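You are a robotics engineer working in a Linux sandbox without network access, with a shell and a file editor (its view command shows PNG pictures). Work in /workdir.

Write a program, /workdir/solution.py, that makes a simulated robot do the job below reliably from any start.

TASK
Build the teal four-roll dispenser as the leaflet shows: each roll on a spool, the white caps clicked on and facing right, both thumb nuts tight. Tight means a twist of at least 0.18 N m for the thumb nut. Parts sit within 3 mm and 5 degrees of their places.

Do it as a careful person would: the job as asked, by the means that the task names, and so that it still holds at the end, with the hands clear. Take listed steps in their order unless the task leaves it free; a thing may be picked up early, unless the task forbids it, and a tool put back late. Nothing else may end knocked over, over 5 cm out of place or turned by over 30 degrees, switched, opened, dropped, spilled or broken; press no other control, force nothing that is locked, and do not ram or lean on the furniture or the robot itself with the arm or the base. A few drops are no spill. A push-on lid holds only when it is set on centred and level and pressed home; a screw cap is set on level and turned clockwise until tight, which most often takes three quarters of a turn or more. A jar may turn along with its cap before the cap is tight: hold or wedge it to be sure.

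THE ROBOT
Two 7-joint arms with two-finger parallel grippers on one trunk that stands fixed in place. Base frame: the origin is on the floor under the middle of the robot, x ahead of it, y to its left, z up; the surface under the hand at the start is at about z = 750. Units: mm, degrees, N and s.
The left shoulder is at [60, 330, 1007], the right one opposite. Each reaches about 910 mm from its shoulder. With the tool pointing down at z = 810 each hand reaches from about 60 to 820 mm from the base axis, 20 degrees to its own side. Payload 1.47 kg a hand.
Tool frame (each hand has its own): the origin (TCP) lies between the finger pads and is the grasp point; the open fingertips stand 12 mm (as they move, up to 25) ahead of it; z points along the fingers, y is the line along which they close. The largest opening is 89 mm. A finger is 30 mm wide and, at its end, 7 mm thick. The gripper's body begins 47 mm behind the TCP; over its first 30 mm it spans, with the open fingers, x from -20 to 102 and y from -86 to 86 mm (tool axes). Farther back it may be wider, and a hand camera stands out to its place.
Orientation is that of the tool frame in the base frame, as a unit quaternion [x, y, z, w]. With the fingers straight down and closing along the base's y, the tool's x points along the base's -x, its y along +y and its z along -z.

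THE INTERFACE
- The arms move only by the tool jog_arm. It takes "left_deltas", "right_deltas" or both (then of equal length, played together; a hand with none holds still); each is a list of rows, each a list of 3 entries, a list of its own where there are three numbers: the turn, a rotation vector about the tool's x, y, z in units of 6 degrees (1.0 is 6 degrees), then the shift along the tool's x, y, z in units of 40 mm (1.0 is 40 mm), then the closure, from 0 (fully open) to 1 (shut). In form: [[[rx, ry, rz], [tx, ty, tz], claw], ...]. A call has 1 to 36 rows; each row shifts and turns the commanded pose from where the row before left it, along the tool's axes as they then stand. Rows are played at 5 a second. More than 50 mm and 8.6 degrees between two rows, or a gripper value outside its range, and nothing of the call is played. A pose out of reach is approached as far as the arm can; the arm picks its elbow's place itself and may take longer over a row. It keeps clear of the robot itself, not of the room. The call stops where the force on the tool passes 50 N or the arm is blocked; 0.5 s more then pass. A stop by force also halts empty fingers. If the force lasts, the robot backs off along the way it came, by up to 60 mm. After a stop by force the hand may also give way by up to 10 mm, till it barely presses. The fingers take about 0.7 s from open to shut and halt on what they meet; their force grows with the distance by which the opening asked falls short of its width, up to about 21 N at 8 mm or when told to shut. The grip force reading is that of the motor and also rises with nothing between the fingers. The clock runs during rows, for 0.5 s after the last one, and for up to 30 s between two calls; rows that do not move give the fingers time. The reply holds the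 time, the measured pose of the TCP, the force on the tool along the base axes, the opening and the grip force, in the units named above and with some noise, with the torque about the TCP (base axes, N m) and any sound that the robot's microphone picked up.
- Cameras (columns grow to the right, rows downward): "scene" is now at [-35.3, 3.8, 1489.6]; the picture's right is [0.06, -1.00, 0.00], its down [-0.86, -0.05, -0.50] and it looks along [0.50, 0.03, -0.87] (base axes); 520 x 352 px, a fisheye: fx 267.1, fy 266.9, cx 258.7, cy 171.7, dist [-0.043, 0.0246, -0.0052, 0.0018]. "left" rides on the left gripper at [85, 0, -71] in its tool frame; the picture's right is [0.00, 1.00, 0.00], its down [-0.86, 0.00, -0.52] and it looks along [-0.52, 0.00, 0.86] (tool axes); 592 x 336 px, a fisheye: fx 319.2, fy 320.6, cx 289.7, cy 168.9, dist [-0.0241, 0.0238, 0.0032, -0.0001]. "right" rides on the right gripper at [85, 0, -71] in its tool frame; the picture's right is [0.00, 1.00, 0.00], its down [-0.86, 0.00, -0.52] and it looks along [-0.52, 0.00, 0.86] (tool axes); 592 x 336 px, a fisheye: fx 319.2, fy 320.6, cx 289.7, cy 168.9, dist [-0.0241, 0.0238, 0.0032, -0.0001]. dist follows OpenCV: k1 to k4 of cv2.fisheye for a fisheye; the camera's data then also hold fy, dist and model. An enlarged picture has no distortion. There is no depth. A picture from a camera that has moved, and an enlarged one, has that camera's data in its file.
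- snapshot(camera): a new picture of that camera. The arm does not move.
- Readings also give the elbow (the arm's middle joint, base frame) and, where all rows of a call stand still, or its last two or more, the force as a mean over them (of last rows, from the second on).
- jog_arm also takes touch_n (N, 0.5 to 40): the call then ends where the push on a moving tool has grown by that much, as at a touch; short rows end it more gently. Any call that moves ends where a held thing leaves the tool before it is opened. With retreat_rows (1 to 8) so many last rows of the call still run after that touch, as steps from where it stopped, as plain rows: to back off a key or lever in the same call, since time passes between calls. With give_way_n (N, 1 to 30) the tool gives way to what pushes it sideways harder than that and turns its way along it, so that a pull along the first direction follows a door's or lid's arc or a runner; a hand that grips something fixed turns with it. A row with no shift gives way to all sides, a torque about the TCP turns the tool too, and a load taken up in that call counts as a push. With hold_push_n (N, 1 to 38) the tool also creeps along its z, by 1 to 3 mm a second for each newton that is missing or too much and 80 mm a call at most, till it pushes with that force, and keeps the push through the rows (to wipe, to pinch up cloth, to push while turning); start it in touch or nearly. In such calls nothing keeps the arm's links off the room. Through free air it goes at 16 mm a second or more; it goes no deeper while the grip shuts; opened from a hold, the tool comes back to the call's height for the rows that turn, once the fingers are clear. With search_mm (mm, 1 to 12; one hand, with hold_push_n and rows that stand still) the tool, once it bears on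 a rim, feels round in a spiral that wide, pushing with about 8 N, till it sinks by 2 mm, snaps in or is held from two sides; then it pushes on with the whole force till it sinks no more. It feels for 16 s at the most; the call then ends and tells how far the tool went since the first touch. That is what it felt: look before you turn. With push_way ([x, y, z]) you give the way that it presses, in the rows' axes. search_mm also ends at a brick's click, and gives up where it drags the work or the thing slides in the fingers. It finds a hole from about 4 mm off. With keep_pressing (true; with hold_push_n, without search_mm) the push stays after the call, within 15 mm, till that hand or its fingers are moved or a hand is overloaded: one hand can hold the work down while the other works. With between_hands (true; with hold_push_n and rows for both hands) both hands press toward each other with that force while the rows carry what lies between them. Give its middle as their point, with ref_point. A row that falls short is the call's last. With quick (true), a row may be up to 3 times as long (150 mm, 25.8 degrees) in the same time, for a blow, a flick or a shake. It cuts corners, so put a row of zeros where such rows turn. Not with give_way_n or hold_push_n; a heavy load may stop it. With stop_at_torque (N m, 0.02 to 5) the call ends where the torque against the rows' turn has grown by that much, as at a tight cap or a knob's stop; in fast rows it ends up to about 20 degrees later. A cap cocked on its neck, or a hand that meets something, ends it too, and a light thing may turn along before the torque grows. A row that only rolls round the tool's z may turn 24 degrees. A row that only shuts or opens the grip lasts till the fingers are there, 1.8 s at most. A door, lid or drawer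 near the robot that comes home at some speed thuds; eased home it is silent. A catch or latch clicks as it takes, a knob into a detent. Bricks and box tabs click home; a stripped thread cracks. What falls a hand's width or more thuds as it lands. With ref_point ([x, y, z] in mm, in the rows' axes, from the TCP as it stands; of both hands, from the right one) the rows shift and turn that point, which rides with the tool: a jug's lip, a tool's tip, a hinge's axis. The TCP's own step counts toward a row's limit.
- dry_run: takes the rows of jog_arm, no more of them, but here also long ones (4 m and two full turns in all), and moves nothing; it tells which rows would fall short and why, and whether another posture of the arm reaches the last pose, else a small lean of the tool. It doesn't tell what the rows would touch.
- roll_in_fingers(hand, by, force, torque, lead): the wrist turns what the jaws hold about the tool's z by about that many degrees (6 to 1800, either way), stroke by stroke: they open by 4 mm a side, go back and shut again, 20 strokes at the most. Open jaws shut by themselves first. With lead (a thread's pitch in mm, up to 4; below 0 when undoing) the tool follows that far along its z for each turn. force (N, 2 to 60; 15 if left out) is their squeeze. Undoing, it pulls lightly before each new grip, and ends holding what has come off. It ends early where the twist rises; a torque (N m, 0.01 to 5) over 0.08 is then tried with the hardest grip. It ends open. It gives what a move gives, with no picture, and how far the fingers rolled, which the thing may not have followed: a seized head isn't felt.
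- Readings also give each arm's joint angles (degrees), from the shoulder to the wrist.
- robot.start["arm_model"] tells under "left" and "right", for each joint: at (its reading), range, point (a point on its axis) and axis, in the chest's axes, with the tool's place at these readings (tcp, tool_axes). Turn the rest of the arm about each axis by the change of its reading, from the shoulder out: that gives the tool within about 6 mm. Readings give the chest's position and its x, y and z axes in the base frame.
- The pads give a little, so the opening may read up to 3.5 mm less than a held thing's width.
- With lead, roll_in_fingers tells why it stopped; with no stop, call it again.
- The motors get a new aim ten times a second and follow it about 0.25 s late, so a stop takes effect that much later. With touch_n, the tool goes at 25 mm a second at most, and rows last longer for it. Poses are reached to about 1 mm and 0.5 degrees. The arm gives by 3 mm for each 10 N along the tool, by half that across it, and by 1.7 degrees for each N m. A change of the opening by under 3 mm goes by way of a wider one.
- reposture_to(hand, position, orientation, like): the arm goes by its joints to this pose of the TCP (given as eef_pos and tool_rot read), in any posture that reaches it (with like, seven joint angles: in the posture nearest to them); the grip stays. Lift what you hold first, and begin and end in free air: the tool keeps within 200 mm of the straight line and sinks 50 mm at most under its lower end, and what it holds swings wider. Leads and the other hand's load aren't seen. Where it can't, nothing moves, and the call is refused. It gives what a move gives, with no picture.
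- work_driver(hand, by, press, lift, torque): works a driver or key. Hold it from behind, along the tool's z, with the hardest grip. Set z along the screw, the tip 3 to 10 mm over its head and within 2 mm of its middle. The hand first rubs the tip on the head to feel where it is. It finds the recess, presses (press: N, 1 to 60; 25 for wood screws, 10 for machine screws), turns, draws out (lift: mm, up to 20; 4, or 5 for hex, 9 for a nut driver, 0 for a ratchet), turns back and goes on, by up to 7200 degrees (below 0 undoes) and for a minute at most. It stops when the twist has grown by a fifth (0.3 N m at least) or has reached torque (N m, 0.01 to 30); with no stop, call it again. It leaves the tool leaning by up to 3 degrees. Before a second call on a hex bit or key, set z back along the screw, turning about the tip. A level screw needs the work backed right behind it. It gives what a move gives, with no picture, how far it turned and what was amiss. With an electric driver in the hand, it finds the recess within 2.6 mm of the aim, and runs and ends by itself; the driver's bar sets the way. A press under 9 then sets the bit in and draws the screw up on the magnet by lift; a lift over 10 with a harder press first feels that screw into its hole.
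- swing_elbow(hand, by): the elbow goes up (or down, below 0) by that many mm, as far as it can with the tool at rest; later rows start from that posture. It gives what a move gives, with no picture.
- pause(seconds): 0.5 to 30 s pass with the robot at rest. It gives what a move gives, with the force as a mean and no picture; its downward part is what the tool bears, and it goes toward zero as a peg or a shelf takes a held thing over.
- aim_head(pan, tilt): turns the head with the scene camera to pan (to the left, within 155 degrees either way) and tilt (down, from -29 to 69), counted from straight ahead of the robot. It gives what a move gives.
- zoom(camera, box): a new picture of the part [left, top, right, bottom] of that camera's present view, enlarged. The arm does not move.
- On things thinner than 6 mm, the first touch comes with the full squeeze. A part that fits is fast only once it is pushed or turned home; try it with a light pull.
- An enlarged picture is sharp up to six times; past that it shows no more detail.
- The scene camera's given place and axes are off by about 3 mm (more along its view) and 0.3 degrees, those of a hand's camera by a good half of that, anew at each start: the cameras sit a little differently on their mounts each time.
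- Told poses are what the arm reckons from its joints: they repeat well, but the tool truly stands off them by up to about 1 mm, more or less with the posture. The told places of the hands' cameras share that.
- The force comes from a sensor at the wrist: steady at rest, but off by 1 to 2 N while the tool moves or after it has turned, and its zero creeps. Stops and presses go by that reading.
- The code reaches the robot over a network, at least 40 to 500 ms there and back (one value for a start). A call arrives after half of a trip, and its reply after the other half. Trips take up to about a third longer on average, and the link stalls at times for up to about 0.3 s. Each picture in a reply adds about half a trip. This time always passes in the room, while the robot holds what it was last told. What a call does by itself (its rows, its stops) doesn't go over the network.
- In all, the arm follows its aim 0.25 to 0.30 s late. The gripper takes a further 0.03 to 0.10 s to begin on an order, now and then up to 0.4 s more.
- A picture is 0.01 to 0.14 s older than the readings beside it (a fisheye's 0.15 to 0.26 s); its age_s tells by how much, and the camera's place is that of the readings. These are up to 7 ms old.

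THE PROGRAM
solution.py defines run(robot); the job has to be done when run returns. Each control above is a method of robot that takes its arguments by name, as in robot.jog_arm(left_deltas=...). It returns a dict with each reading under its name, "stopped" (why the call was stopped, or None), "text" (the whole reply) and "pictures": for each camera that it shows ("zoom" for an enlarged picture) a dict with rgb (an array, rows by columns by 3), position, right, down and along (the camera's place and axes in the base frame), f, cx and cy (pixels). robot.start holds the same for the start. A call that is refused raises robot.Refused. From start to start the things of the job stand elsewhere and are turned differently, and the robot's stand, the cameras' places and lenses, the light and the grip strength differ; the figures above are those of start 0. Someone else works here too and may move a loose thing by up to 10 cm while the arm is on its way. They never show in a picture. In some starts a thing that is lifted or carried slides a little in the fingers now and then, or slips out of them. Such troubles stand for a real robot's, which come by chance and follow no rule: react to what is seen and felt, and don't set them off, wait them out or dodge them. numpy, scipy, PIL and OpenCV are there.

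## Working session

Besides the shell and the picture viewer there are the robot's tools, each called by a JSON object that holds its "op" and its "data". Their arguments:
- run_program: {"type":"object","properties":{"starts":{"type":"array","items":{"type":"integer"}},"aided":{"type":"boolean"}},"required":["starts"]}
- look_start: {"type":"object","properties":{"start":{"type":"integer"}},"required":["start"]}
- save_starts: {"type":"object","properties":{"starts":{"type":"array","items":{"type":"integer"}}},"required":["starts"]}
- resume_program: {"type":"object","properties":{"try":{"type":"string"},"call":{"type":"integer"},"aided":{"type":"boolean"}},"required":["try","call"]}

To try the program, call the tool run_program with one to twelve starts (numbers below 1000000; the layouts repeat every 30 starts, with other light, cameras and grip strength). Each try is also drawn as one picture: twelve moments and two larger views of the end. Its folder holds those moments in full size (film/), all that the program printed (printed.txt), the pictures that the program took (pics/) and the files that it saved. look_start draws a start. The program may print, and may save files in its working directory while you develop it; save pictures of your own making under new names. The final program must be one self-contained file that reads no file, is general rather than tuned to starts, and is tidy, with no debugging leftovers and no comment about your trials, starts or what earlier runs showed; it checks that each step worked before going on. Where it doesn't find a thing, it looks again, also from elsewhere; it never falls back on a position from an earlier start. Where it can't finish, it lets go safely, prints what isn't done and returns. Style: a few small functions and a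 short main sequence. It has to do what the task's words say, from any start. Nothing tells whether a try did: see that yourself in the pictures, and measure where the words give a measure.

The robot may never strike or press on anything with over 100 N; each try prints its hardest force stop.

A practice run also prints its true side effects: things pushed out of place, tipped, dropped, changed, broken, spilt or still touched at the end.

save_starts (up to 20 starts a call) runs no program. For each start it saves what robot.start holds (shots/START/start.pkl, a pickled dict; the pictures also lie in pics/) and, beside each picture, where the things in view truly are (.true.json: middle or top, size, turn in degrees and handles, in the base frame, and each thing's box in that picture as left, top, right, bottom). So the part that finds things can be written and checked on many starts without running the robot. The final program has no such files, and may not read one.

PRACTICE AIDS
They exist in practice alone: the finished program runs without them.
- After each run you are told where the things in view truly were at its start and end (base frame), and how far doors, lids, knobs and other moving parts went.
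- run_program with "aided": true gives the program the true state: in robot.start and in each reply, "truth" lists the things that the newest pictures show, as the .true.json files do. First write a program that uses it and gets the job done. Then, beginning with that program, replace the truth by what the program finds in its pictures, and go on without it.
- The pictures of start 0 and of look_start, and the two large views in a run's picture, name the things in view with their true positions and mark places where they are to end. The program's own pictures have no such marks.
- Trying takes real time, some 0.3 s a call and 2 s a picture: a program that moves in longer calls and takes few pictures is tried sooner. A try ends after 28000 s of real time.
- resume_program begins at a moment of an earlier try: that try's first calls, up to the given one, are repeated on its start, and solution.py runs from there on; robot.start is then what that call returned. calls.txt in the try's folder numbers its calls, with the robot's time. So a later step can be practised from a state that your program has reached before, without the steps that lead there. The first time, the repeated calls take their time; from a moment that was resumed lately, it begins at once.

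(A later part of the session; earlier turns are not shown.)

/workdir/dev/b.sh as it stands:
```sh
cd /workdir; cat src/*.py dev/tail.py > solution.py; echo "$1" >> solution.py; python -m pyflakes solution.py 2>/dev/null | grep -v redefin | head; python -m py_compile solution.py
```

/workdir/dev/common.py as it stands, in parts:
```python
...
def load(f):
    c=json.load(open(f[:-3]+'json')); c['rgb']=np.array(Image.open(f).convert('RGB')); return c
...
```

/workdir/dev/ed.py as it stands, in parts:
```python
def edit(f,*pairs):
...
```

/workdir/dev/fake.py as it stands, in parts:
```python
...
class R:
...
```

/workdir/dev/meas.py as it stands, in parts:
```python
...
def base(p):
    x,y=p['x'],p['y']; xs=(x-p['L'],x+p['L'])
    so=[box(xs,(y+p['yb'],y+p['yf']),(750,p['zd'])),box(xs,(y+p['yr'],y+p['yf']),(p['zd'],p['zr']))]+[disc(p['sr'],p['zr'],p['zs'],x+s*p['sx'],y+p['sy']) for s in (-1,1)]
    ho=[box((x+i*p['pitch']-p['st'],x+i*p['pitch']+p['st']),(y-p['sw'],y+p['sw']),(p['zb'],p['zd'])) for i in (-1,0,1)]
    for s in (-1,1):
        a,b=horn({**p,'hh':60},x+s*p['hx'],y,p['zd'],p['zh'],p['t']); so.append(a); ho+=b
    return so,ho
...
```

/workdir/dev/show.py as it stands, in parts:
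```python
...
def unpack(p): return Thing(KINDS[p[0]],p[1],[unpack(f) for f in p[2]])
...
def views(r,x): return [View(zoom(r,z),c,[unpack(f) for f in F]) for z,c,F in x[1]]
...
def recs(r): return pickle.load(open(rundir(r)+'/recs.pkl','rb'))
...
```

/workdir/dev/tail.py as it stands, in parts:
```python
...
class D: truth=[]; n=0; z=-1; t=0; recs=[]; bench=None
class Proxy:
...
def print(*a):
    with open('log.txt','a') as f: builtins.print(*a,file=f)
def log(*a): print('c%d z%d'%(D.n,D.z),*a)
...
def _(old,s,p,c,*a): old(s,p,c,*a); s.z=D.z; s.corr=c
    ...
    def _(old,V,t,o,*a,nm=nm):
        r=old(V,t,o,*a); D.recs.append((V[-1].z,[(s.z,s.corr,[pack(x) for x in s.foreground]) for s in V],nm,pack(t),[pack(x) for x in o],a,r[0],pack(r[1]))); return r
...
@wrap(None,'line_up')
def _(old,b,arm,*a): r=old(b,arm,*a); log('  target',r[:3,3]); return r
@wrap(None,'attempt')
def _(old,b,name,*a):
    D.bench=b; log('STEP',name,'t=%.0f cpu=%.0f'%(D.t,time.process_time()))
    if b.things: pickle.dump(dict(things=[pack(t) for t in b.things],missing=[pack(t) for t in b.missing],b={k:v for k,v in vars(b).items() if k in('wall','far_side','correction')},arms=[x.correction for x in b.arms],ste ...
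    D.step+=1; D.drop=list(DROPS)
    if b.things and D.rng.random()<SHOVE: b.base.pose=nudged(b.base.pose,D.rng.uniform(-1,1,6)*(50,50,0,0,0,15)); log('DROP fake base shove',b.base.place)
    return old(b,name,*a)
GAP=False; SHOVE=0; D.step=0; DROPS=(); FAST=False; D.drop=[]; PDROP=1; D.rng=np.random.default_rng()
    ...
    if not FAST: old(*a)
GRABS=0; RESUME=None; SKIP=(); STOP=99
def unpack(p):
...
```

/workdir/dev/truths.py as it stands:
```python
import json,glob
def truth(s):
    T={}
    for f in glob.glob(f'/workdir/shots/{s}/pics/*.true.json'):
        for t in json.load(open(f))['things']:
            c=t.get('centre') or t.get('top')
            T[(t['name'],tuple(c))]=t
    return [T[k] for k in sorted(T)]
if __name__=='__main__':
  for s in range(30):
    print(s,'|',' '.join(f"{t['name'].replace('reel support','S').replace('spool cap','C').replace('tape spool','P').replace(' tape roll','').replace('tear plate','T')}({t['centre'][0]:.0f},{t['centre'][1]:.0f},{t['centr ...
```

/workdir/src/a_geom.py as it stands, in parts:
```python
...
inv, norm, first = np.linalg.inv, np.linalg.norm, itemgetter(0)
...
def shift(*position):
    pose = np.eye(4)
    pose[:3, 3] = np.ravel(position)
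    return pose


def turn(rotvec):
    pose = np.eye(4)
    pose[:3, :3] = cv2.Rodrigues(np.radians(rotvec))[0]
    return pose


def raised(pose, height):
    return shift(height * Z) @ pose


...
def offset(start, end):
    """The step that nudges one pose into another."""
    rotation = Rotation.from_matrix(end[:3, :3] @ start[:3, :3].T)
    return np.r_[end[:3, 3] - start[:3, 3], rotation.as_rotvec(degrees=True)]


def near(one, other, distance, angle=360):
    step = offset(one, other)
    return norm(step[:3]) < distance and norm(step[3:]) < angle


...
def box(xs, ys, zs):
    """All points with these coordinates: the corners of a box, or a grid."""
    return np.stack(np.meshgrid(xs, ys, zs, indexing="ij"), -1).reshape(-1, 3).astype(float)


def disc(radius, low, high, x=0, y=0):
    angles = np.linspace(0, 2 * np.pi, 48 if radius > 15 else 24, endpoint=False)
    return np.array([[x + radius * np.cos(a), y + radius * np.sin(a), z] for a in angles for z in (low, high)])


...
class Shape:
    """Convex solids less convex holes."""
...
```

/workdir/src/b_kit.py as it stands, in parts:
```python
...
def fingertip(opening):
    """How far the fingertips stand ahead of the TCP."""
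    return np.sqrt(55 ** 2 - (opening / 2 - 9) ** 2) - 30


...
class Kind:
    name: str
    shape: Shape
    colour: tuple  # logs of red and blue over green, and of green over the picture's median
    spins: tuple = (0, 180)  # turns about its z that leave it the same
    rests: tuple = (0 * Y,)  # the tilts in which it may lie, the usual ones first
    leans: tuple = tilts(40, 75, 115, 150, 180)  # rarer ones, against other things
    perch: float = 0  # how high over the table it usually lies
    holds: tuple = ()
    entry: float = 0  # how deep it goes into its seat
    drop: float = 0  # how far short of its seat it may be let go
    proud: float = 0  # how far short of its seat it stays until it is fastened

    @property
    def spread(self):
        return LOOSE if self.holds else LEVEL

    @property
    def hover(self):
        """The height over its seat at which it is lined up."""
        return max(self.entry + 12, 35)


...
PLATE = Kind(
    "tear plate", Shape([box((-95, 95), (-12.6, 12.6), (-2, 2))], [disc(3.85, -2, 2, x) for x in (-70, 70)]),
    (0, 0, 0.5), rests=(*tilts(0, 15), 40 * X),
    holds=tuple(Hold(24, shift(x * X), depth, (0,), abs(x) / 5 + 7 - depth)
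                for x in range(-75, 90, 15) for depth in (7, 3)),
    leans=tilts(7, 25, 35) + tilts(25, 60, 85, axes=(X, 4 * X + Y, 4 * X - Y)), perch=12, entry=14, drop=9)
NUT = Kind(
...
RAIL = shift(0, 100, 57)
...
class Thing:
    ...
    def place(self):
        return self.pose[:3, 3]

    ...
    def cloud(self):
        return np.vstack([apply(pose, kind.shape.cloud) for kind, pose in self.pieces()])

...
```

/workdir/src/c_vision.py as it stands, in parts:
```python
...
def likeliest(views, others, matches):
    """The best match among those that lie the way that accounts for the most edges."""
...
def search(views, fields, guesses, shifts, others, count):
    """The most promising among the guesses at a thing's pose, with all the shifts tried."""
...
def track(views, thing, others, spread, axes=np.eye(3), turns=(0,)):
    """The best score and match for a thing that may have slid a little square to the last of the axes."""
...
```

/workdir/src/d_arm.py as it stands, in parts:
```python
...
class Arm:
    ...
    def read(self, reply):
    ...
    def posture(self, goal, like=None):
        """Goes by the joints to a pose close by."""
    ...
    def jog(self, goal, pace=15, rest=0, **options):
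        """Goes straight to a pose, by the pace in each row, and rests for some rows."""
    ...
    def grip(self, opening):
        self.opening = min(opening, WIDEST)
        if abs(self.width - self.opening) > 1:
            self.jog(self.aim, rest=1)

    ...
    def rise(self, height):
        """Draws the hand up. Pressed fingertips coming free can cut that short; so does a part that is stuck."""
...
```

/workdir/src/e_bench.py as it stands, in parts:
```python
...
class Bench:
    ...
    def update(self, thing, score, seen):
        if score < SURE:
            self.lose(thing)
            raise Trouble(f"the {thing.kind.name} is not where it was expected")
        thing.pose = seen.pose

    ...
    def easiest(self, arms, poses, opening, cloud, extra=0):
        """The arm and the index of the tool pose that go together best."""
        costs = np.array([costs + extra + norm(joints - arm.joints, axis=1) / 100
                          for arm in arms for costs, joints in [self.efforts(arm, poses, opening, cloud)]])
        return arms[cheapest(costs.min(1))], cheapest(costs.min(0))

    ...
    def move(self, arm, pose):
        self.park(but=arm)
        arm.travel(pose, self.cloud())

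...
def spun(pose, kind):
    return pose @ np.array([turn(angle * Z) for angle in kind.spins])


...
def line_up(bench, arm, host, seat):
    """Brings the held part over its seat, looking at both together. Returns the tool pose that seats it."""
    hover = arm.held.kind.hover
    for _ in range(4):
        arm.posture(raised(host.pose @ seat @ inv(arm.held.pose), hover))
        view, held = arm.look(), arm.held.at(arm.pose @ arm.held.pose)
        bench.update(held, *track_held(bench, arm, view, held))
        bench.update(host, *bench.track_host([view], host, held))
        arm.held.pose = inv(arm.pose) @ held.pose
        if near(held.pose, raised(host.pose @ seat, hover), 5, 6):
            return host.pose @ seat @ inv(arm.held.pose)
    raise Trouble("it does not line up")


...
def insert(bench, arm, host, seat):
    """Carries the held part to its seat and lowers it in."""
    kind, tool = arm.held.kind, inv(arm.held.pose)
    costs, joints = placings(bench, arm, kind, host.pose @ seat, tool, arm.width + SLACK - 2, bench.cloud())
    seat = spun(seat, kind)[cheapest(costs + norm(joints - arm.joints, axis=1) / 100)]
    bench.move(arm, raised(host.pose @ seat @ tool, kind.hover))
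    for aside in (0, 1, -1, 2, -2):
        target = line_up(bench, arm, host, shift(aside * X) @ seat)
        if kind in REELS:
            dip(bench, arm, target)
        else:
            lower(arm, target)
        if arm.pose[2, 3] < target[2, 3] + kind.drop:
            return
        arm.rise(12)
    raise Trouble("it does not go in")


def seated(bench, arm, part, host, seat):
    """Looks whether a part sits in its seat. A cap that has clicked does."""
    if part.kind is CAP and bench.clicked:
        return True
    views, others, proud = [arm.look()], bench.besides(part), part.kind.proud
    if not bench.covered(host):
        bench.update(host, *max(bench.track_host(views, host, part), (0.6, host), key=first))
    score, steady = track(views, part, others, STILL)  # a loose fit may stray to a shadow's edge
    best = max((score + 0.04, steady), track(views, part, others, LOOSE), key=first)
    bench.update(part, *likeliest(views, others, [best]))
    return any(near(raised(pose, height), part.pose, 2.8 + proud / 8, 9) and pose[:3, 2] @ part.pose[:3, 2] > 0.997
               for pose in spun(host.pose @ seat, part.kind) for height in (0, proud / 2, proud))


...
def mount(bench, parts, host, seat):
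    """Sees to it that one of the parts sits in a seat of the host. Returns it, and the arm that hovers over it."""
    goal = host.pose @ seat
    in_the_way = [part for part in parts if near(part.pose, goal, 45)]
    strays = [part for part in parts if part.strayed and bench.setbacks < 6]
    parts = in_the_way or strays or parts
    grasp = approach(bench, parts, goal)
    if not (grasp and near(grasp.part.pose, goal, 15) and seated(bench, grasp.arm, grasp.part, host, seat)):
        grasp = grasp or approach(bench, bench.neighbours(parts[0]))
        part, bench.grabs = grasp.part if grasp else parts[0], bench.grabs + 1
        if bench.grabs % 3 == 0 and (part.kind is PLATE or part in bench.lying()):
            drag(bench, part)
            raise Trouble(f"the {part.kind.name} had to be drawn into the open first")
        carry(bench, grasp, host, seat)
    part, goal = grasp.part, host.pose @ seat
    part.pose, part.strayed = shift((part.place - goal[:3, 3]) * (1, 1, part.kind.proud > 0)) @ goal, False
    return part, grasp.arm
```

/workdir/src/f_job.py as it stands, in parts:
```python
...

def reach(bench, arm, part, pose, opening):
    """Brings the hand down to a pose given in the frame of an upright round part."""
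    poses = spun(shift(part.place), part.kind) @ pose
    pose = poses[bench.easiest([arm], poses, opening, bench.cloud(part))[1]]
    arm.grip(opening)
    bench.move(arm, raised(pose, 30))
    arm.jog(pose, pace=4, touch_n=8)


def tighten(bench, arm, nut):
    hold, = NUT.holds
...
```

View /workdir/pics/m.png

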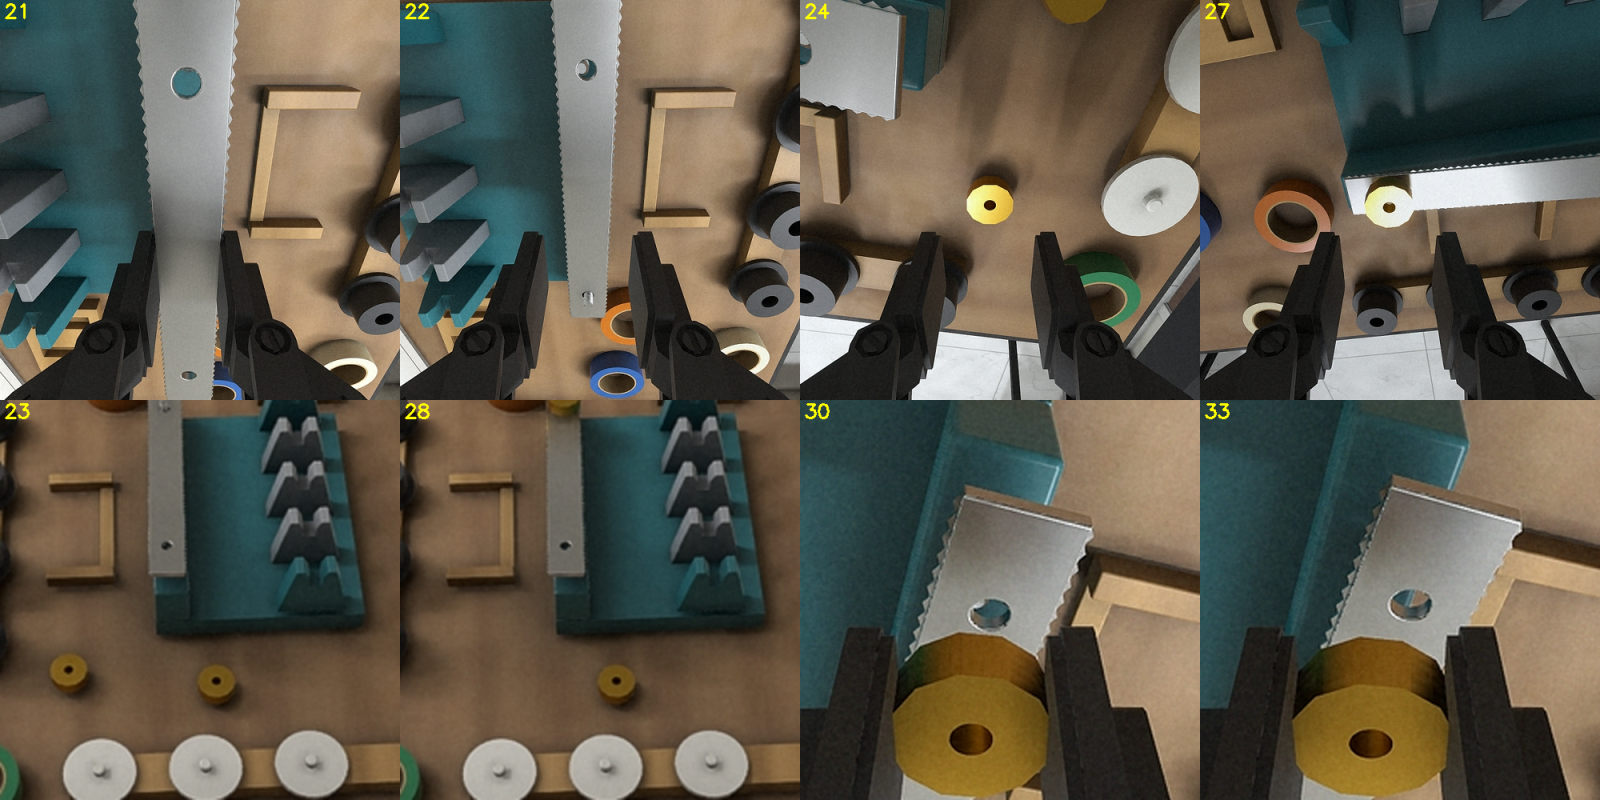

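```bash
cd /workdir && for d in runs/059_*; do awk -v d=$d '{if($4=="roll_in_fingers"){s+=$2-t; n=1} else if(n){printf "%.0f ",s; s=0;n=0}; t=$2} END{print d}' $d/calls.txt; done
python - <<'E'
import glob,re
for f in sorted(glob.glob('runs/0[3-9]*/log.txt')):
    L=open(f).read().split('\n'); o=[]
    for i,l in enumerate(L):
        if 'target' in l and 'see tear plate' in L[i-2]:
            z=float(l.strip(']').split()[-1]); k=i+1; s=[]
            while k<len(L) and 'jog_' in L[k] and 'touch_n=6' not in L[k]:
                s.append('%.1f'%(float(re.search(r'\[(.*?)\]',L[k])[1].split()[-1])-z)); k+=1
            a=[x for x in L[k:k+3] if 'see tear' in x]
            o.append('/'.join(s)+(' '+a[0].split()[5]+' '+a[0].split()[-1] if a else ''))
    if o: print(f[5:-8],o,end='; ')
E
sh dev/b.sh "STOP=5"
```

```text
153 156 runs/059_start3000
153 154 runs/059_start3001
154 155 runs/059_start3002
157 154 runs/059_start3003
157 157 runs/059_start3004
158 156 runs/059_start3005
157 155 runs/059_start3006
155 148 runs/059_start3007
140 162 runs/059_start3008
157 157 runs/059_start3009
108 148 runs/059_start3010
155 154 runs/059_start3011
032_start28 ['0.3 0.70 t0']; 032_start4 ['2.0 0.72 t0']; 033_start26 ['3.0 0.76 t0']; 033_start8 ['-0.2 0.68 t0']; 034_start12 ['5.6 0.71 t0']; 034_start17 ['2.0 0.65 t0']; 035_start11 ['1.9 0.74 t0']; 035_start25 ['13.4/13.1/3.0 0.70 t0']; 038_start11 ['1.9 0.71 t0']; 038_start14 ['3.3 0.70 t0']; 040_start1 ['0.6 0.73 t0']; 040_start26 ['4.0 0.72 t0']; 042_start10 ['2.9 0.66 t0']; 042_start13 ['3.0 0.68 t0']; 042_start15 ['2.4 0.74 t0']; 042_start19 ['1.9 0.73 t0']; 042_start5 ['-0.2 0.64 t0']; 042_start7 ['2.6 0.73 t0']; 043_start16 ['3.4 0.75 t0']; 043_start21 ['3.0 0.69 t0']; 043_start23 ['14.2/6.5 0.66 t0']; 043_start24 ['-0.5 0.67 t0'];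 043_start27 ['1.6 0.70 t0']; 043_start3 ['1.4 0.71 t0']; 043_start9 ['1.3 0.68 t0']; 045_start1007 ['1.3 0.73 t0']; 045_start1009 ['1.2 0.70 t0']; 045_start1016 ['2.4 0.74 t0']; 045_start1018 ['1.9 0.71 t0']; 045_start1019 ['3.3 0.74 t0']; 045_start18 ['2.1 0.74 t0']; 046_start1000 ['2.5 0.74 t0']; 046_start1001 ['3.4 0.76 t0']; 046_start1002 ['1.9 0.69 t0']; 046_start1004 ['2.3 0.68 t0']; 046_start1005 ['3.7 0.78 t0']; 046_start1006 ['1.6 0.76 t0']; 046_start1008 ['1.9 0.75 t0']; 046_start1015 ['9.6/3.1 0.72 t0']; 051_start1010 ['10.4/-0.4 0.76 t180']; 052_start1003 ['3.4 0.67 t180']; 053_start1000 ['6.0 0.68 t0']; 053_start1002 ['12.7/12.6/-0.7 0.70 t0']; 053_start1004 ['3.2 0.72 t0']; 053_start1006 ['-1.0 0.76 t0']; 053_start1009 ['11.6/3.9 0.75 t0']; 053_start1011 ['13.7/3.9 0.73 t0']; 054_start1012 ['2.5 0.72 t0']; 054_start1013 ['13.5/13.0/-0.1 0.73 t180']; 054_start1017 ['3.3 0.68 t180']; 054_start1020 ['14.7/14.6/-0.4 0.75 t180']; 054_start1021 ['12.6/12.6/2.7 0.73 t0']; 054_start1022 ['3.5 0.75 t0']; 054_start1023 ['11.4/11.3/-3.7 0.66 t180']; 
```

{"op": "run_program", "data": {"starts": [3010], "aided": true}}

```text
start 3010: the program ran to its end; ended at 333 s after 158 calls; force stops 0; side effects: none; picture: runs/060_start3010/film.png
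truly, at the start (base frame, mm): reel support middle [762.0, -122.0, 785.0], turned 180.0 degrees; reel support middle [720.0, -122.0, 785.0], turned 180.0 degrees; reel support middle [678.0, -122.0, 785.0], turned 180.0 degrees; tape spool middle [640.0, 133.0, 771.0], turned 180.0 degrees; orange tape roll middle [687.0, 29.0, 759.0], turned 155.0 degrees; tape spool middle [570.0, 133.0, 771.0], turned -180.0 degrees; green tape roll middle [321.0, 125.0, 759.0], turned -146.0 degrees; tape spool middle [500.0, 133.0, 771.0], turned -180.0 degrees; cream tape roll middle [744.0, 139.0, 759.0], turned 133.0 degrees; tape spool middle [430.0, 133.0, 771.0], turned -180.0 degrees; blue tape roll middle [782.0, 18.0, 759.0], turned -41.0 degrees; tear plate middle [534.0, 72.0, 764.0], turned -176.0 degrees; spool cap middle [323.0, 43.0, 765.0], turned -180.0 degrees; spool cap middle [323.0, -27.0, 765.0], turned 180.0 degrees; spool cap middle [323.0, -97.0, 765.0], turned 180.0 degrees; spool cap middle [326.0, -198.0, 761.0], turned 74.0 degrees
truly, at the end (base frame, mm): reel support middle [492.0, -109.0, 787.0], turned -180.0 degrees; reel support middle [578.0, -109.0, 787.0], turned 179.0 degrees; reel support middle [535.0, -109.0, 787.0], turned -180.0 degrees; tape spool middle [640.0, 133.0, 771.0], turned 180.0 degrees; orange tape roll middle [687.0, 29.0, 759.0], turned 155.0 degrees; tape spool middle [570.0, 133.0, 771.0], turned -180.0 degrees; green tape roll middle [321.0, 125.0, 759.0], turned -146.0 degrees; tape spool middle [500.0, 133.0, 771.0], turned -180.0 degrees; cream tape roll middle [744.0, 139.0, 759.0], turned 133.0 degrees; tape spool middle [430.0, 133.0, 771.0], turned -180.0 degrees; blue tape roll middle [782.0, 18.0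, 759.0], turned -41.0 degrees; tear plate middle [535.0, -7.0, 816.0], turned 179.0 degrees; spool cap middle [323.0, 43.0, 765.0], turned -180.0 degrees; spool cap middle [323.0, -27.0, 765.0], turned 180.0 degrees; spool cap middle [323.0, -97.0, 765.0], turned 180.0 degrees; spool cap middle [326.0, -198.0, 761.0], turned 74.0 degrees
```

```bash
cd /workdir; cut -c1-170 runs/060_start3010/log.txt | grep -v "plan"
```

```text
c0 z-1 STEP finding the kit t=0 cpu=1
c9 z0 cal [ 2.  -0.8 -0.2 -0.  -0.  -0. ]
c12 z1 cal [ 1.8  0.7 -1.  -0.  -0.  -0. ]
c16 z3   see leaflet 0.76 [ 632.9 -289.4  882.1] t60.0 moved [ 632.9 -289.4  882.1] 
c23 z4   see base 0.68 [ 535.2 -111.2  749.6] t0.0 moved [-3.9 -5.4 -0.4] 
c29 z6   see support 0.55 [ 720.3 -124.7  785. ] t0.0 moved [ 720.3 -124.7  785. ] ERR [ 0.3 -2.7 -0. ] t0
c29 z6 STEP support 1 t=53 cpu=50
c38 z8   see support 0.88 [ 721.4 -122.6  785. ] t0.0 moved [ 1.1  2.1 -0. ] ERR [ 1.4 -0.6 -0. ] t0
c40 z8    jog_ touch_n=8 [ 721.3 -122.1  807.4] F [ 0.1 -0.1  0.1] w 25.9
c42 z8    jog_ touch_n=6 [ 721.2 -122.7  831.7] F [ 0.   0.1 -0.7] w 13.9
c50 z9   see support 0.93 [ 579.4 -111.5  822.2] t0.1 moved [ 0.2  0.4 -0.1] ERR [ 1.4 -0.5  0.2] t0
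c50 z9   see base 0.89 [ 536.4 -108.9  750.2] t0.0 moved [1.2 2.3 0.6] 
c50 z9   target [ 579.2 -109.   810.1]
c52 z9    jog_ touch_n=4 [ 578.6 -108.5  821.6] F [-0.9 -0.3  0. ] w 13.9 row 10: touch
c53 z9    jog_ hold_push_n=5 [ 578.8 -108.6  821.6] F [-2.1 -1.1  4.1] w 13.9
c54 z9    jog_ hold_push_n=5 search_mm=3 [ 577.7 -108.7  809.8] F [ 0.1  0.1 -0.1] w 13.9 the right went: [-1.3, -0.2, -12.0] row 8: sank
c58 z10   see base 0.89 [ 536.4 -109.4  750.1] t0.1 moved [-0.  -0.5 -0.1] 
c58 z10   see support 0.96 [ 579.5 -109.2  787.2] t0.0 moved [ 0.1 -0.2 -0. ] ERR [ 1.5 -0.2  0.2] t0
c58 z10 STEP support 2 t=138 cpu=56
c72 z12   see support 0.86 [ 679.3 -122.5  785. ] t0.0 moved [ 1.   2.3 -0. ] ERR [ 1.3 -0.5 -0. ] t0
c74 z12    jog_ touch_n=8 [ 679.4 -123.1  807. ] F [0.1 0.  0.2] w 25.9
c76 z12    jog_ touch_n=6 [ 679.4 -123.1  832.7] F [-0.4 -0.6  0. ] w 13.9
c83 z13   see support 0.86 [ 538.  -109.3  822.3] t0.1 moved [ 0.2  0.6 -0.1] ERR [ 1.  -0.3  0.3] t0
c83 z13   see base 0.86 [ 536.4 -109.   750.2] t0.1 moved [0.  0.4 0.1] 
c83 z13   target [ 536.4 -110.   809.7]
c85 z13    jog_ touch_n=4 [ 537.4 -109.6  823.5] F [0.1 0.  0.2] w 13.9 row 8: touch
c86 z13    jog_ hold_push_n=5 [ 537.8 -109.4  823.4] F [-0.1  0.8  4.6] w 13.9
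c87 z13    jog_ hold_push_n=5 search_mm=3 [ 535.3 -109.7  809.6] F [-0.2  0.2  0.9] w 13.9 the right went: [-2.2, -0.2, -14.0] row 8: sank
c91 z14   see base 0.87 [ 536.5 -108.9  750.3] t0.2 moved [0.  0.1 0. ] 
c91 z14   see support 1.01 [ 536.6 -108.9  787.2] t0.1 moved [ 0.1  0.1 -0. ] ERR [1.6 0.1 0.2] t0
c91 z14 STEP support 3 t=205 cpu=62
c105 z16   see support 0.87 [ 763.3 -122.6  785. ] t0.0 moved [ 1.  2. -0.] ERR [ 1.3 -0.6 -0. ] t0
c107 z16    jog_ touch_n=8 [ 763.3 -122.6  806.9] F [-0.1  0.2 -0.3] w 25.9
c109 z16    jog_ touch_n=6 [ 761.1 -122.5  832.3] F [ 0.   0.3 -0.7] w 13.9
c118 z17   see support 0.93 [ 495.  -108.9  822.6] t0.2 moved [ 0.1  0.5 -0. ] ERR [ 1.  -0.9 -0.4] t0
c118 z17   see base 0.87 [ 536.4 -109.   750.2] t0.2 moved [-0.1 -0.1 -0.1] 
c118 z17   target [ 493.4 -109.   809. ]
c120 z17    jog_ touch_n=4 [ 492.7 -108.9  820.2] F [ 0.4  0.2 -0.2] w 13.9 row 11: touch
c121 z17    jog_ hold_push_n=5 [ 493.  -109.   808.2] F [-4.4 -1.5  5.3] w 13.9
c125 z18   see base 0.85 [ 536.6 -109.   750.2] t0.2 moved [ 0.2  0.  -0. ] 
c125 z18   see support 0.99 [ 493.8 -108.9  787.3] t0.2 moved [ 0.3  0.1 -0. ] ERR [1.8 0.1 0.3] t0
c125 z18 STEP tear plate t=266 cpu=67
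c138 z20   see tear plate 0.74 [533.9  72.3 762.9] t0.5 moved [-1.3  3.  -1. ] ERR [-0.1  0.3 -1.1] t0
c140 z20    jog_ touch_n=8 [533.9  72.4 781.4] F [ 0.3 -0.2 -0.2] w 35.5
c142 z20    jog_ touch_n=6 [533.6  72.4 806.1] F [ 0.3  0.2 -1.5] w 24.0
c148 z21   see tear plate 0.67 [537.4  -9.5 840. ] t1.4 moved [ 0.7 -0.1 -1.8] ERR [ 0.4 -0.5 -3. ] t0
c148 z21   see base 0.70 [ 533.2 -107.1  749.7] t0.2 moved [-3.3  1.9 -0.5] 
c148 z21   target [534.8  -6.9 827.1]
c150 z21    jog_ touch_n=4 [534.8  -6.9 837.7] F [0.  0.5 0.5] w 24.0 row 12: touch
c151 z21    jog_ hold_push_n=5 [535.1  -6.9 836. ] F [-0.6  1.   2.4] w 24.0
c155 z22   see base 0.67 [ 534.2 -107.6  749.2] t0.3 moved [ 1.  -0.5 -0.4] 
c155 z22   see tear plate 0.76 [535.9  -7.1 807.5] t1.7 moved [0.8 0.  0.9] ERR [ 0.9 -0.1 -8.5] t5
c155 z22 STEP clearing the hands t=325 cpu=76
The dispenser is built.
c158 z22 END t=332 cpu=76 mem=295MB
```

```bash
cd /workdir && python dev/show.py 060_start3010 21 22 2>&1 | tail -1; cat dev/fake.py; python - <<'E'
import glob,re,sys
sys.path.insert(0,'dev')
from show import *
for f in sorted(glob.glob('runs/0[4-9]*/recs.pkl')):
    r=f.split('/')[1]; R=pickle.load(open(f,'rb'))
    for a,b in zip(R,R[1:]):
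        if a[3][0]=='tear plate' and b[3][0]=='base' and a[0]==b[0] and a[2]==b[2]=='track':
            o=offset(b[3][1]@RAIL,b[7][1]@RAIL); p=b[7][1]@RAIL
            print(r,'z%d %.2f %.2f'%(b[0],a[6],b[6]),'rail',p[:3,3].round(1),'yaw %.1f'%np.degrees(np.arctan2(p[1,0],p[0,0])),'moved',o[[0,1,5]].round(1),'plate moved',offset(a[3][1],a[7][1]).round(1))
E
```

```text
from show import *
class R:
    Refused=KeyError
def bench_at(r,n):
    R.start=pickle.load(open(rundir(r)+'/start.pkl','rb')); b=Bench(R); S=pickle.load(open(rundir(r)+'/state%d.pkl'%n,'rb'))
    b.things=[unpack(p) for p in S['things']]; vars(b).update(S['b']); b.base=b.all(BASE)[0]; b.rack=b.all(SPOOL_RACK)[0]; return b
def bench_rec(r,x):
    b=bench_at(r,min(int(os.path.basename(f)[5:-4]) for f in glob.glob(rundir(r)+'/state*')))
    t=unpack(x[7]); b.things=[unpack(o) for o in x[4]]+[t]; b.base=b.all(BASE)[0]; return b,t
def pivots(a,j):
    P=a.chest.copy(); out=[]
    for ax,p,d in zip(a.model['axis'],a.model['point'],j-a.model['at']):
        out.append(apply(P,p)); P=P@shift(p)@turn(ax*d)@shift(-p)
    return np.array(out)
040_start1 z60 0.73 0.76 rail [535.5  -9.2 806.4] yaw -0.0 moved [ 0.2  0.7 -0.1] plate moved [-0.1 -0.1 -1.5  1.  -1.6  0.1]
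040_start26 z80 0.70 0.70 rail [ 535.1 -108.7  807.3] yaw -0.0 moved [-0.4 -0.8 -0.1] plate moved [ 0.5 -0.1 -1.3 -0.5 -0.9  0.1]
042_start10 z21 0.66 0.74 rail [535.8  -8.4 806.8] yaw -0.6 moved [ 1.   0.3 -0.5] plate moved [ 0.5 -0.2 -1.6 -0.1 -1.1 -0. ]
042_start13 z28 0.70 0.75 rail [535.1  -8.9 807.2] yaw -0.2 moved [ 0.8  0.9 -0. ] plate moved [-0.1 -0.  -0.7 -0.6 -0.7 -0.2]
042_start15 z21 0.72 0.75 rail [535.   -8.8 806.5] yaw 0.0 moved [ 0.4  0.6 -0.1] plate moved [ 0.1 -0.1 -2.2  0.3 -1.5 -0.1]
042_start19 z21 0.69 0.74 rail [535.   -7.8 806.2] yaw -0.2 moved [-1.2  0.7 -0.1] plate moved [ 0.3 -0.  -2.6  0.2 -1.5  0.1]
042_start5 z22 0.70 0.70 rail [535.4  -9.2 806.5] yaw -0.0 moved [ 1.3  0.8 -0.1] plate moved [ 0.1  0.  -1.7 -0.8 -0.9 -0.1]
042_start7 z21 0.68 0.72 rail [534.8  -9.7 806.8] yaw -0.2 moved [ 0.2 -0.5  0.1] plate moved [ 0.8 -0.2 -1.8  0.1 -1.6 -0.1]
043_start16 z34 0.72 0.75 rail [535.3 -58.8 806.8] yaw 0.0 moved [ 0.7 -1.   0.1] plate moved [ 0.6 -0.1 -1.4  0.1 -1.2 -0.1]
043_start21 z35 0.71 0.75 rail [534.8  -8.6 806.5] yaw 0.0 moved [ 0.   0.6 -0.1] plate moved [ 0.8 -0.1 -2.  -0.2 -1.4  0.2]
043_start23 z53 0.64 0.72 rail [536.2  -6.9 806.3] yaw 0.2 moved [1.9 0.2 0.1] plate moved [-1.5 -0.  -1.7 -0.2  1.  -0.1]
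043_start24 z46 0.67 0.73 rail [534.9  -8.8 808. ] yaw -0.5 moved [-0.8  0.1 -0.5] plate moved [ 0.5 -0.1 -4.2 -0.2 -0.5 -0.2]
043_start27 z30 0.70 0.75 rail [535.5  -9.9 806.8] yaw -0.2 moved [-0.4 -0.7 -0.2] plate moved [ 0.6 -0.2 -2.6 -0.2 -1.7 -0.1]
043_start3 z39 0.69 0.76 rail [536.6 -11.1 807.2] yaw -1.7 moved [-0.6 -0.9 -0.5] plate moved [ 0.9 -0.2 -2.1 -0.5 -2.   0. ]
043_start9 z33 0.74 0.74 rail [ 535.6 -108.7  806.7] yaw 0.0 moved [ 1.7  0.  -0.1] plate moved [ 0.6  0.1 -2.9  0.  -1.5  0.3]
045_start1007 z21 0.71 0.70 rail [535.5  -8.5 806.6] yaw -0.6 moved [-0.3  0.5 -0.2] plate moved [ 0.4 -0.  -2.4 -0.1 -1.5  0. ]
045_start1009 z21 0.74 0.73 rail [535.2  -8.7 807. ] yaw -0.1 moved [-0.1  0.3 -0.3] plate moved [ 0.2  0.1 -2.7  0.1 -1.8  0.1]
045_start1016 z21 0.68 0.70 rail [ 534.4 -110.9  806.6] yaw -1.2 moved [-0.4  0.8 -0.4] plate moved [ 0.8 -0.1 -2.1 -0.  -1.5 -0. ]
045_start1018 z23 0.73 0.76 rail [534.6  -7.9 805.7] yaw -0.2 moved [ 0.4  1.1 -0.6] plate moved [ 1.5 -0.1 -2.5 -0.  -1.5 -0.2]
045_start1019 z22 0.74 0.74 rail [535.1  -8.7 806.6] yaw -0.1 moved [-0.4  0.7 -0.1] plate moved [ 0.2 -0.1 -1.8  0.4 -1.5  0.1]
045_start18 z21 0.72 0.73 rail [535.5 -58.3 808. ] yaw 0.1 moved [-0.2  0.4  0.1] plate moved [ 0.8 -0.1 -2.  -0.2 -1.4 -0. ]
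046_start1000 z21 0.72 0.73 rail [535.3  -9.4 806.4] yaw -0.0 moved [ 1.5 -1.4 -0.1] plate moved [ 0.4  0.1 -2.4  0.1 -1.6  0.2]
046_start1001 z21 0.78 0.72 rail [534.6 -59.1 806.6] yaw -0.1 moved [-1.3 -1.  -0.1] plate moved [ 0.4 -0.1 -1.1 -0.2 -0.8  0.1]
046_start1002 z21 0.70 0.74 rail [535.3  -9.  807.6] yaw 0.0 moved [ 0.5 -1.6 -0.4] plate moved [ 0.5  0.  -2.2  0.6 -1.6  0.1]
046_start1004 z21 0.74 0.73 rail [ 536.1 -108.9  806.9] yaw -0.2 moved [-0.6 -0.4 -0. ] plate moved [-0.3  0.  -2.6  0.2 -1.7  0.1]
046_start1005 z21 0.67 0.76 rail [534.3  -9.1 806.4] yaw -0.1 moved [ 0.4 -0.1 -0.3] plate moved [ 0.2 -0.2 -0.3  0.  -0.5  0.1]
046_start1006 z21 0.68 0.76 rail [533.4 -59.5 806.7] yaw -0.1 moved [ 0.5 -0.2 -0.5] plate moved [ 0.5 -0.2 -1.6  0.3 -1.3 -0. ]
046_start1008 z23 0.68 0.76 rail [534.6 -58.9 806.7] yaw 0.1 moved [-0.3 -1.   0. ] plate moved [ 0.7 -0.1 -1.9  0.1 -1.2 -0. ]
046_start1015 z31 0.71 0.71 rail [536.1  -8.5 806.8] yaw -0.4 moved [ 1.2 -0.5 -0.6] plate moved [ 2.  -0.  -1.9 -0.  -0.5  0. ]
051_start1010 z18 0.74 0.76 rail [534.8  -8.6 806.3] yaw 0.1 moved [-0.6  0.8  0.2] plate moved [ 2.1 -0.4  0.3  0.7 -2.5 -0.4]
052_start1003 z24 0.75 0.72 rail [535.4  -9.1 807.1] yaw -0.1 moved [ 0.8 -1.2 -0.2] plate moved [ 0.1 -0.2 -1.2 -0.4 -0.6  0. ]
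053_start1000 z18 0.66 0.80 rail [535.   -8.5 806.6] yaw 0.1 moved [-0.9  1.1 -0. ] plate moved [ 0.7 -0.  -0.3 -0.8  0.3 -0. ]
053_start1002 z13 0.63 0.85 rail [537.   -8.4 807.6] yaw 0.1 moved [0.4 0.7 0. ] plate moved [-2.4  0.  -0.4  1.1  0.7 -0. ]
053_start1004 z13 0.68 0.85 rail [ 535.3 -109.1  806.9] yaw -0.1 moved [-1.9  0.8 -0. ] plate moved [-1.6  0.1 -1.9  0.7 -2.4 -0.1]
053_start1006 z19 0.70 0.82 rail [535.8 -56.3 806.6] yaw 0.2 moved [-0.4  0.3  0. ] plate moved [-1.  -0.2 -1.8  0.3  0.3 -0.4]
053_start1009 z13 0.66 0.82 rail [535.7 -10.2 807.3] yaw -0.1 moved [ 0.9 -0.7 -0. ] plate moved [ 0.2  0.1 -0.3  0.5  0.7 -0.1]
053_start1011 z13 0.57 0.84 rail [536.4 -10.  807. ] yaw 0.1 moved [ 1.5 -0.2  0. ] plate moved [-1.  -0.  -3.   0.8  2.3 -0.3]
054_start1012 z85 0.64 0.74 rail [537.9 -13.9 806. ] yaw 2.0 moved [ 1.3 -0.2 -0.2] plate moved [ 0.8 -0.  -3.3  0.5  2.6 -0.2]
054_start1013 z41 0.65 0.70 rail [536.3  -9.  807.2] yaw 0.3 moved [ 0.7 -1.   0. ] plate moved [-1.6  0.  -1.1  1.9  0.9 -0.1]
054_start1017 z33 0.72 0.72 rail [535.4  -7.6 807.3] yaw -0.3 moved [-0.5  2.  -0.4] plate moved [-1.  -0.1 -1.   0.4 -1.6 -0. ]
054_start1020 z48 0.66 0.75 rail [535.6 -10.5 807.1] yaw 0.3 moved [ 0.2 -1.   0.1] plate moved [ 0.1  0.  -0.1 -0.  -0.   0.1]
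054_start1021 z25 0.74 0.72 rail [536.1 -10.5 806. ] yaw -0.3 moved [-0.2 -1.6 -0.1] plate moved [-3.5  0.5  1.7 -0.8  3.1 -0.4]
054_start1022 z142 0.76 0.70 rail [534.9  -9.8 806.2] yaw 0.4 moved [-0.8  1.4  0. ] plate moved [ 0.4  0.  -1.  -0.7 -1.6  0.2]
054_start1023 z39 0.70 0.75 rail [535.  -11.1 807.2] yaw -0.1 moved [-0.5 -2.2 -0.2] plate moved [-1.9 -0.1 -4.   0.1  0.9 -0.1]
060_start3010 z21 0.67 0.70 rail [535.1  -7.1 806.6] yaw -1.0 moved [-1.8  1.8 -0.9] plate moved [ 0.7 -0.1 -1.8  0.1 -1.4  0.1]
```

View /workdir/pics/m.png

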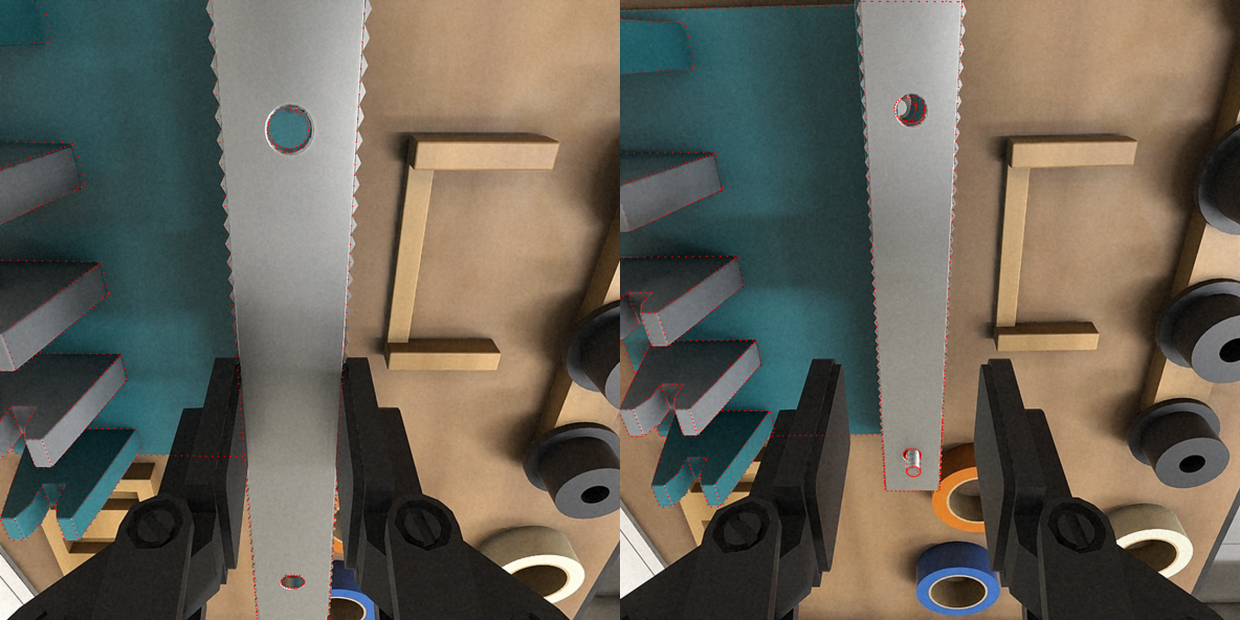

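```bash
cd /workdir && timeout 550 python - <<'E'
import glob,re,sys
sys.path.insert(0,'dev')
from show import *
import common
C=[]
for f in sorted(glob.glob('runs/04[2-6]*/recs.pkl'))[::2]+glob.glob('runs/060*/recs.pkl'):
    r=f.split('/')[1]; R=recs(r)
    for i,(a,b) in enumerate(zip(R,R[1:])):
        if a[3][0]=='tear plate' and b[3][0]=='base' and a[0]==b[0] and a[2]==b[2]=='track':
            pre=[x for x in R[:i] if x[3][0]=='tear plate' and x[2]=='track'][-1]; post=[x for x in R[i+1:] if x[3][0]=='tear plate' and x[2]=='track'][0]
            C.append([(views(r,x)[-1:],x) for x in (pre,a,post)]); break
print(len(C))
for w,rad in ((12.6,3.85),(12.3,3.85),(12,3.85),(12,3.7),(12,4.0)):
    PLATE.shape=Shape([box((-95, 95), (-w, w), (-2, 2))], [disc(rad, -2, 2, x) for x in (-70, 70)])
    for k in range(3):
        O=[]
        for c in C:
            V,x=c[k]; t=unpack(x[3]); s,seen=track(V,t,[unpack(o) for o in x[4]],*x[5]); o=offset(t.pose,seen.pose)
            if k==0: o[2]=seen.place[2]-764; o[3:5]=np.degrees(np.cross(Z,seen.pose[:3,2]))[:2]
            O.append([s,*o])
        print(w,rad,k,np.median(O,0),np.std(O,0))
E
```

```text
15
12.6 3.85 0 [ 0.75 -1.09  0.45 -0.06  0.11  0.21 -0.1 ] [0.02 1.03 0.94 0.57 0.45 0.25 0.06]
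12.6 3.85 1 [ 0.7   0.48 -0.1  -2.08  0.08 -1.49  0.04] [0.03 0.3  0.07 0.67 0.34 0.36 0.11]
12.6 3.85 2 [ 0.7  -0.77 -0.15 -0.33  0.02 -0.04 -0.11] [0.03 0.7  0.29 0.55 0.29 0.55 0.2 ]
12.3 3.85 0 [ 0.82 -1.61  0.51  1.92  0.37  1.31 -0.07] [0.01 1.07 0.92 0.53 0.64 0.21 0.06]
12.3 3.85 1 [ 0.73  0.2   0.05 -0.83  0.07 -0.66  0.07] [0.03 0.36 0.06 0.84 0.34 0.34 0.12]
12.3 3.85 2 [ 0.68 -0.26 -0.06  0.9  -0.02  0.71 -0.07] [0.03 0.73 0.29 0.93 0.27 0.43 0.16]
12 3.85 0 [ 0.8  -1.83  0.58  3.04  0.68  2.06 -0.07] [0.02 1.12 0.96 0.89 0.79 0.52 0.09]
12 3.85 1 [ 0.79 -0.24  0.07  0.68 -0.26  0.28  0.07] [0.03 0.32 0.08 0.73 0.23 0.21 0.1 ]
12 3.85 2 [ 0.65 -1.22 -0.01  1.22  0.01  1.17  0.01] [0.04 0.76 0.29 1.83 0.16 0.79 0.17]
12 3.7 0 [ 0.78 -2.02  0.56  3.68  0.48  2.32 -0.05] [0.03 1.16 0.91 0.89 0.86 0.59 0.1 ]
12 3.7 1 [ 0.77 -0.28  0.06  1.11  0.05  0.57  0.1 ] [0.02 0.33 0.08 0.71 0.18 0.24 0.09]
12 3.7 2 [ 0.65 -0.36 -0.02  1.2  -0.03  1.24  0.  ] [0.03 0.72 0.29 1.7  0.23 0.81 0.16]
12 4.0 0 [ 0.81 -1.81  0.59  2.86  0.67  1.95 -0.06] [0.02 1.1  0.96 0.96 0.69 0.54 0.09]
12 4.0 1 [ 0.78 -0.33  0.06  0.42 -0.15  0.05  0.07] [0.03 0.29 0.09 0.76 0.47 0.26 0.12]
12 4.0 2 [ 0.66 -1.13 -0.04  1.26 -0.03  1.18 -0.01] [0.03 0.66 0.28 1.72 0.17 0.79 0.15]
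```

```bash
cd /workdir && python - <<'E'
import sys,glob,re; sys.path.insert(0,'dev')
from ed import edit
edit('src/b_kit.py','''    proud: float = 0  # how far short of its seat it stays until it is fastened
''','''    proud: float = 0  # how far short of its seat it stays until it is fastened
    beside: float = 0  # how far beside its seat it is lined up, so as not to hide it
''','''        """The height over its seat at which it is lined up."""
        return max(self.entry + 12, 35)
''','''        """The shift from its seat to where it is lined up."""
        return shift(0, self.beside, max(self.entry + 12, 35))
''',"perch=12, entry=14, drop=9)","\n    perch=12, entry=14, drop=7, beside=-36)")
s=open('src/b_kit.py').read().replace(", \n",",\n"); open('src/b_kit.py','w').write(s)
reach='''def reach(bench, arm, part, pose, opening):
    """Brings the hand down to a pose given in the frame of an upright round part."""
    poses = spun(shift(part.place), part.kind) @ pose
    pose = poses[bench.easiest([arm], poses, opening, bench.cloud(part))[1]]
    arm.grip(opening)
    bench.move(arm, raised(pose, 30))
    arm.jog(pose, pace=4, touch_n=8)


'''
edit('src/f_job.py',reach,'')
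edit('src/e_bench.py',"arm.posture(raised(host.pose @ seat @ inv(arm.held.pose), hover))","arm.posture(host.pose @ hover @ seat @ inv(arm.held.pose))",
"near(held.pose, raised(host.pose @ seat, hover), 5, 6)","near(held.pose, host.pose @ hover @ seat, 5, 6)",
"bench.move(arm, raised(host.pose @ seat @ tool, kind.hover))","bench.move(arm, host.pose @ kind.hover @ seat @ tool)",
"def seated(bench",reach.replace("in the frame of an upright round part","from the middle of an upright part")+'''def feel_top(bench, arm, part):
    """The height of a part's top, as the fingertips feel it."""
    reach(bench, arm, part, shift(fingertip(0) * Z) @ turn(180 * X), 0)
    height = arm.pose[2, 3] - fingertip(0)
    arm.rise(50)
    return height


def seated(bench''',
'''    bench.update(part, *likeliest(views, others, [best]))
''','''    bench.update(part, *likeliest(views, others, [best]))
    if part.kind is PLATE and feel_top(bench, arm, part) > (host.pose @ seat)[2, 3] + 6:
        return False  # it is perched on a stud, which hardly shows from above
''')
E
grep -n "hover" src/*.py; sed -n '/^def seated/,/^def check/p' src/e_bench.py
```

```text
src/b_kit.py:65:    def hover(self):
src/e_bench.py:419:    hover = arm.held.kind.hover
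src/e_bench.py:421:        arm.posture(host.pose @ hover @ seat @ inv(arm.held.pose))
src/e_bench.py:426:        if near(held.pose, host.pose @ hover @ seat, 5, 6):
src/e_bench.py:456:    bench.move(arm, host.pose @ kind.hover @ seat @ tool)
src/e_bench.py:523:    """Sees to it that one of the parts sits in a seat of the host. Returns it, and the arm that hovers over it."""
def seated(bench, arm, part, host, seat):
    """Looks whether a part sits in its seat. A cap that has clicked does."""
    if part.kind is CAP and bench.clicked:
        return True
    views, others, proud = [arm.look()], bench.besides(part), part.kind.proud
    if not bench.covered(host):
        bench.update(host, *max(bench.track_host(views, host, part), (0.6, host), key=first))
    score, steady = track(views, part, others, STILL)  # a loose fit may stray to a shadow's edge
    best = max((score + 0.04, steady), track(views, part, others, LOOSE), key=first)
    bench.update(part, *likeliest(views, others, [best]))
    if part.kind is PLATE and feel_top(bench, arm, part) > (host.pose @ seat)[2, 3] + 6:
        return False  # it is perched on a stud, which hardly shows from above
    return any(near(raised(pose, height), part.pose, 2.8 + proud / 8, 9) and pose[:3, 2] @ part.pose[:3, 2] > 0.997
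               for pose in spun(host.pose @ seat, part.kind) for height in (0, proud / 2, proud))


def check(bench, arm, part, host, seat):
```

```bash
cd /workdir && python - <<'E'
import sys,glob,re; sys.path.insert(0,'dev')
from ed import edit
edit('src/e_bench.py','''    if part.kind is PLATE and feel_top(bench, arm, part) > (host.pose @ seat)[2, 3] + 6:
        return False  # it is perched on a stud, which hardly shows from above
    return any(near(raised(pose, height), part.pose, 2.8 + proud / 8, 9) and pose[:3, 2] @ part.pose[:3, 2] > 0.997
               for pose in spun(host.pose @ seat, part.kind) for height in (0, proud / 2, proud))
''','''    goal = host.pose @ seat
    there = any(near(raised(pose, height), part.pose, 2.8 + proud / 8, 9) and pose[:3, 2] @ part.pose[:3, 2] > 0.997
                for pose in spun(goal, part.kind) for height in (0, proud / 2, proud))
    return there and not (part.kind is PLATE and perched(bench, arm, part, goal))
''','''def feel_top(bench, arm, part):
    """The height of a part's top, as the fingertips feel it."""
    reach(bench, arm, part, shift(fingertip(0) * Z) @ turn(180 * X), 0)
    height = arm.pose[2, 3] - fingertip(0)
    arm.rise(50)
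    return height
''','''def perched(bench, arm, plate, goal):
    """Feels with the fingertips whether the plate rests on top of a stud, which hardly shows from above."""
    reach(bench, arm, plate, shift(fingertip(0) * Z) @ turn(180 * X), 0)
    top = arm.pose[2, 3] - fingertip(0)
    arm.rise(50)
    return top > goal[2, 3] + 6
''')
edit('dev/tail.py',"def _(old,b,arm,*a): r=old(b,arm,*a); log('  target',r[:3,3]); return r","""def _(old,b,arm,*a):
    r=old(b,arm,*a)
    if arm.held.kind is PLATE:
        p=b.base.pose@RAIL; log('  rail',p[:3,3],'yaw %.2f'%np.degrees(np.arctan2(p[1,0],p[0,0]))); PLATE.drop=7
        if PBIAS and not hasattr(D,'biased'):
            D.biased=D.rng.choice(PBIAS); s=p@shift(70*X*D.rng.choice([-1,1]))
            if D.biased: r=s@turn(D.rng.choice([-1.1,1.1])*Z)@inv(s)@r; PLATE.drop=D.biased; log('DROP bias',D.biased)
    log('  target',r[:3,3]); return r""","GRABS=0;","PBIAS=(); GRABS=0;")
E
sh dev/b.sh "STOP=5; PBIAS=(0,7,20); TRIES=5"
```

```text
(no output)
```

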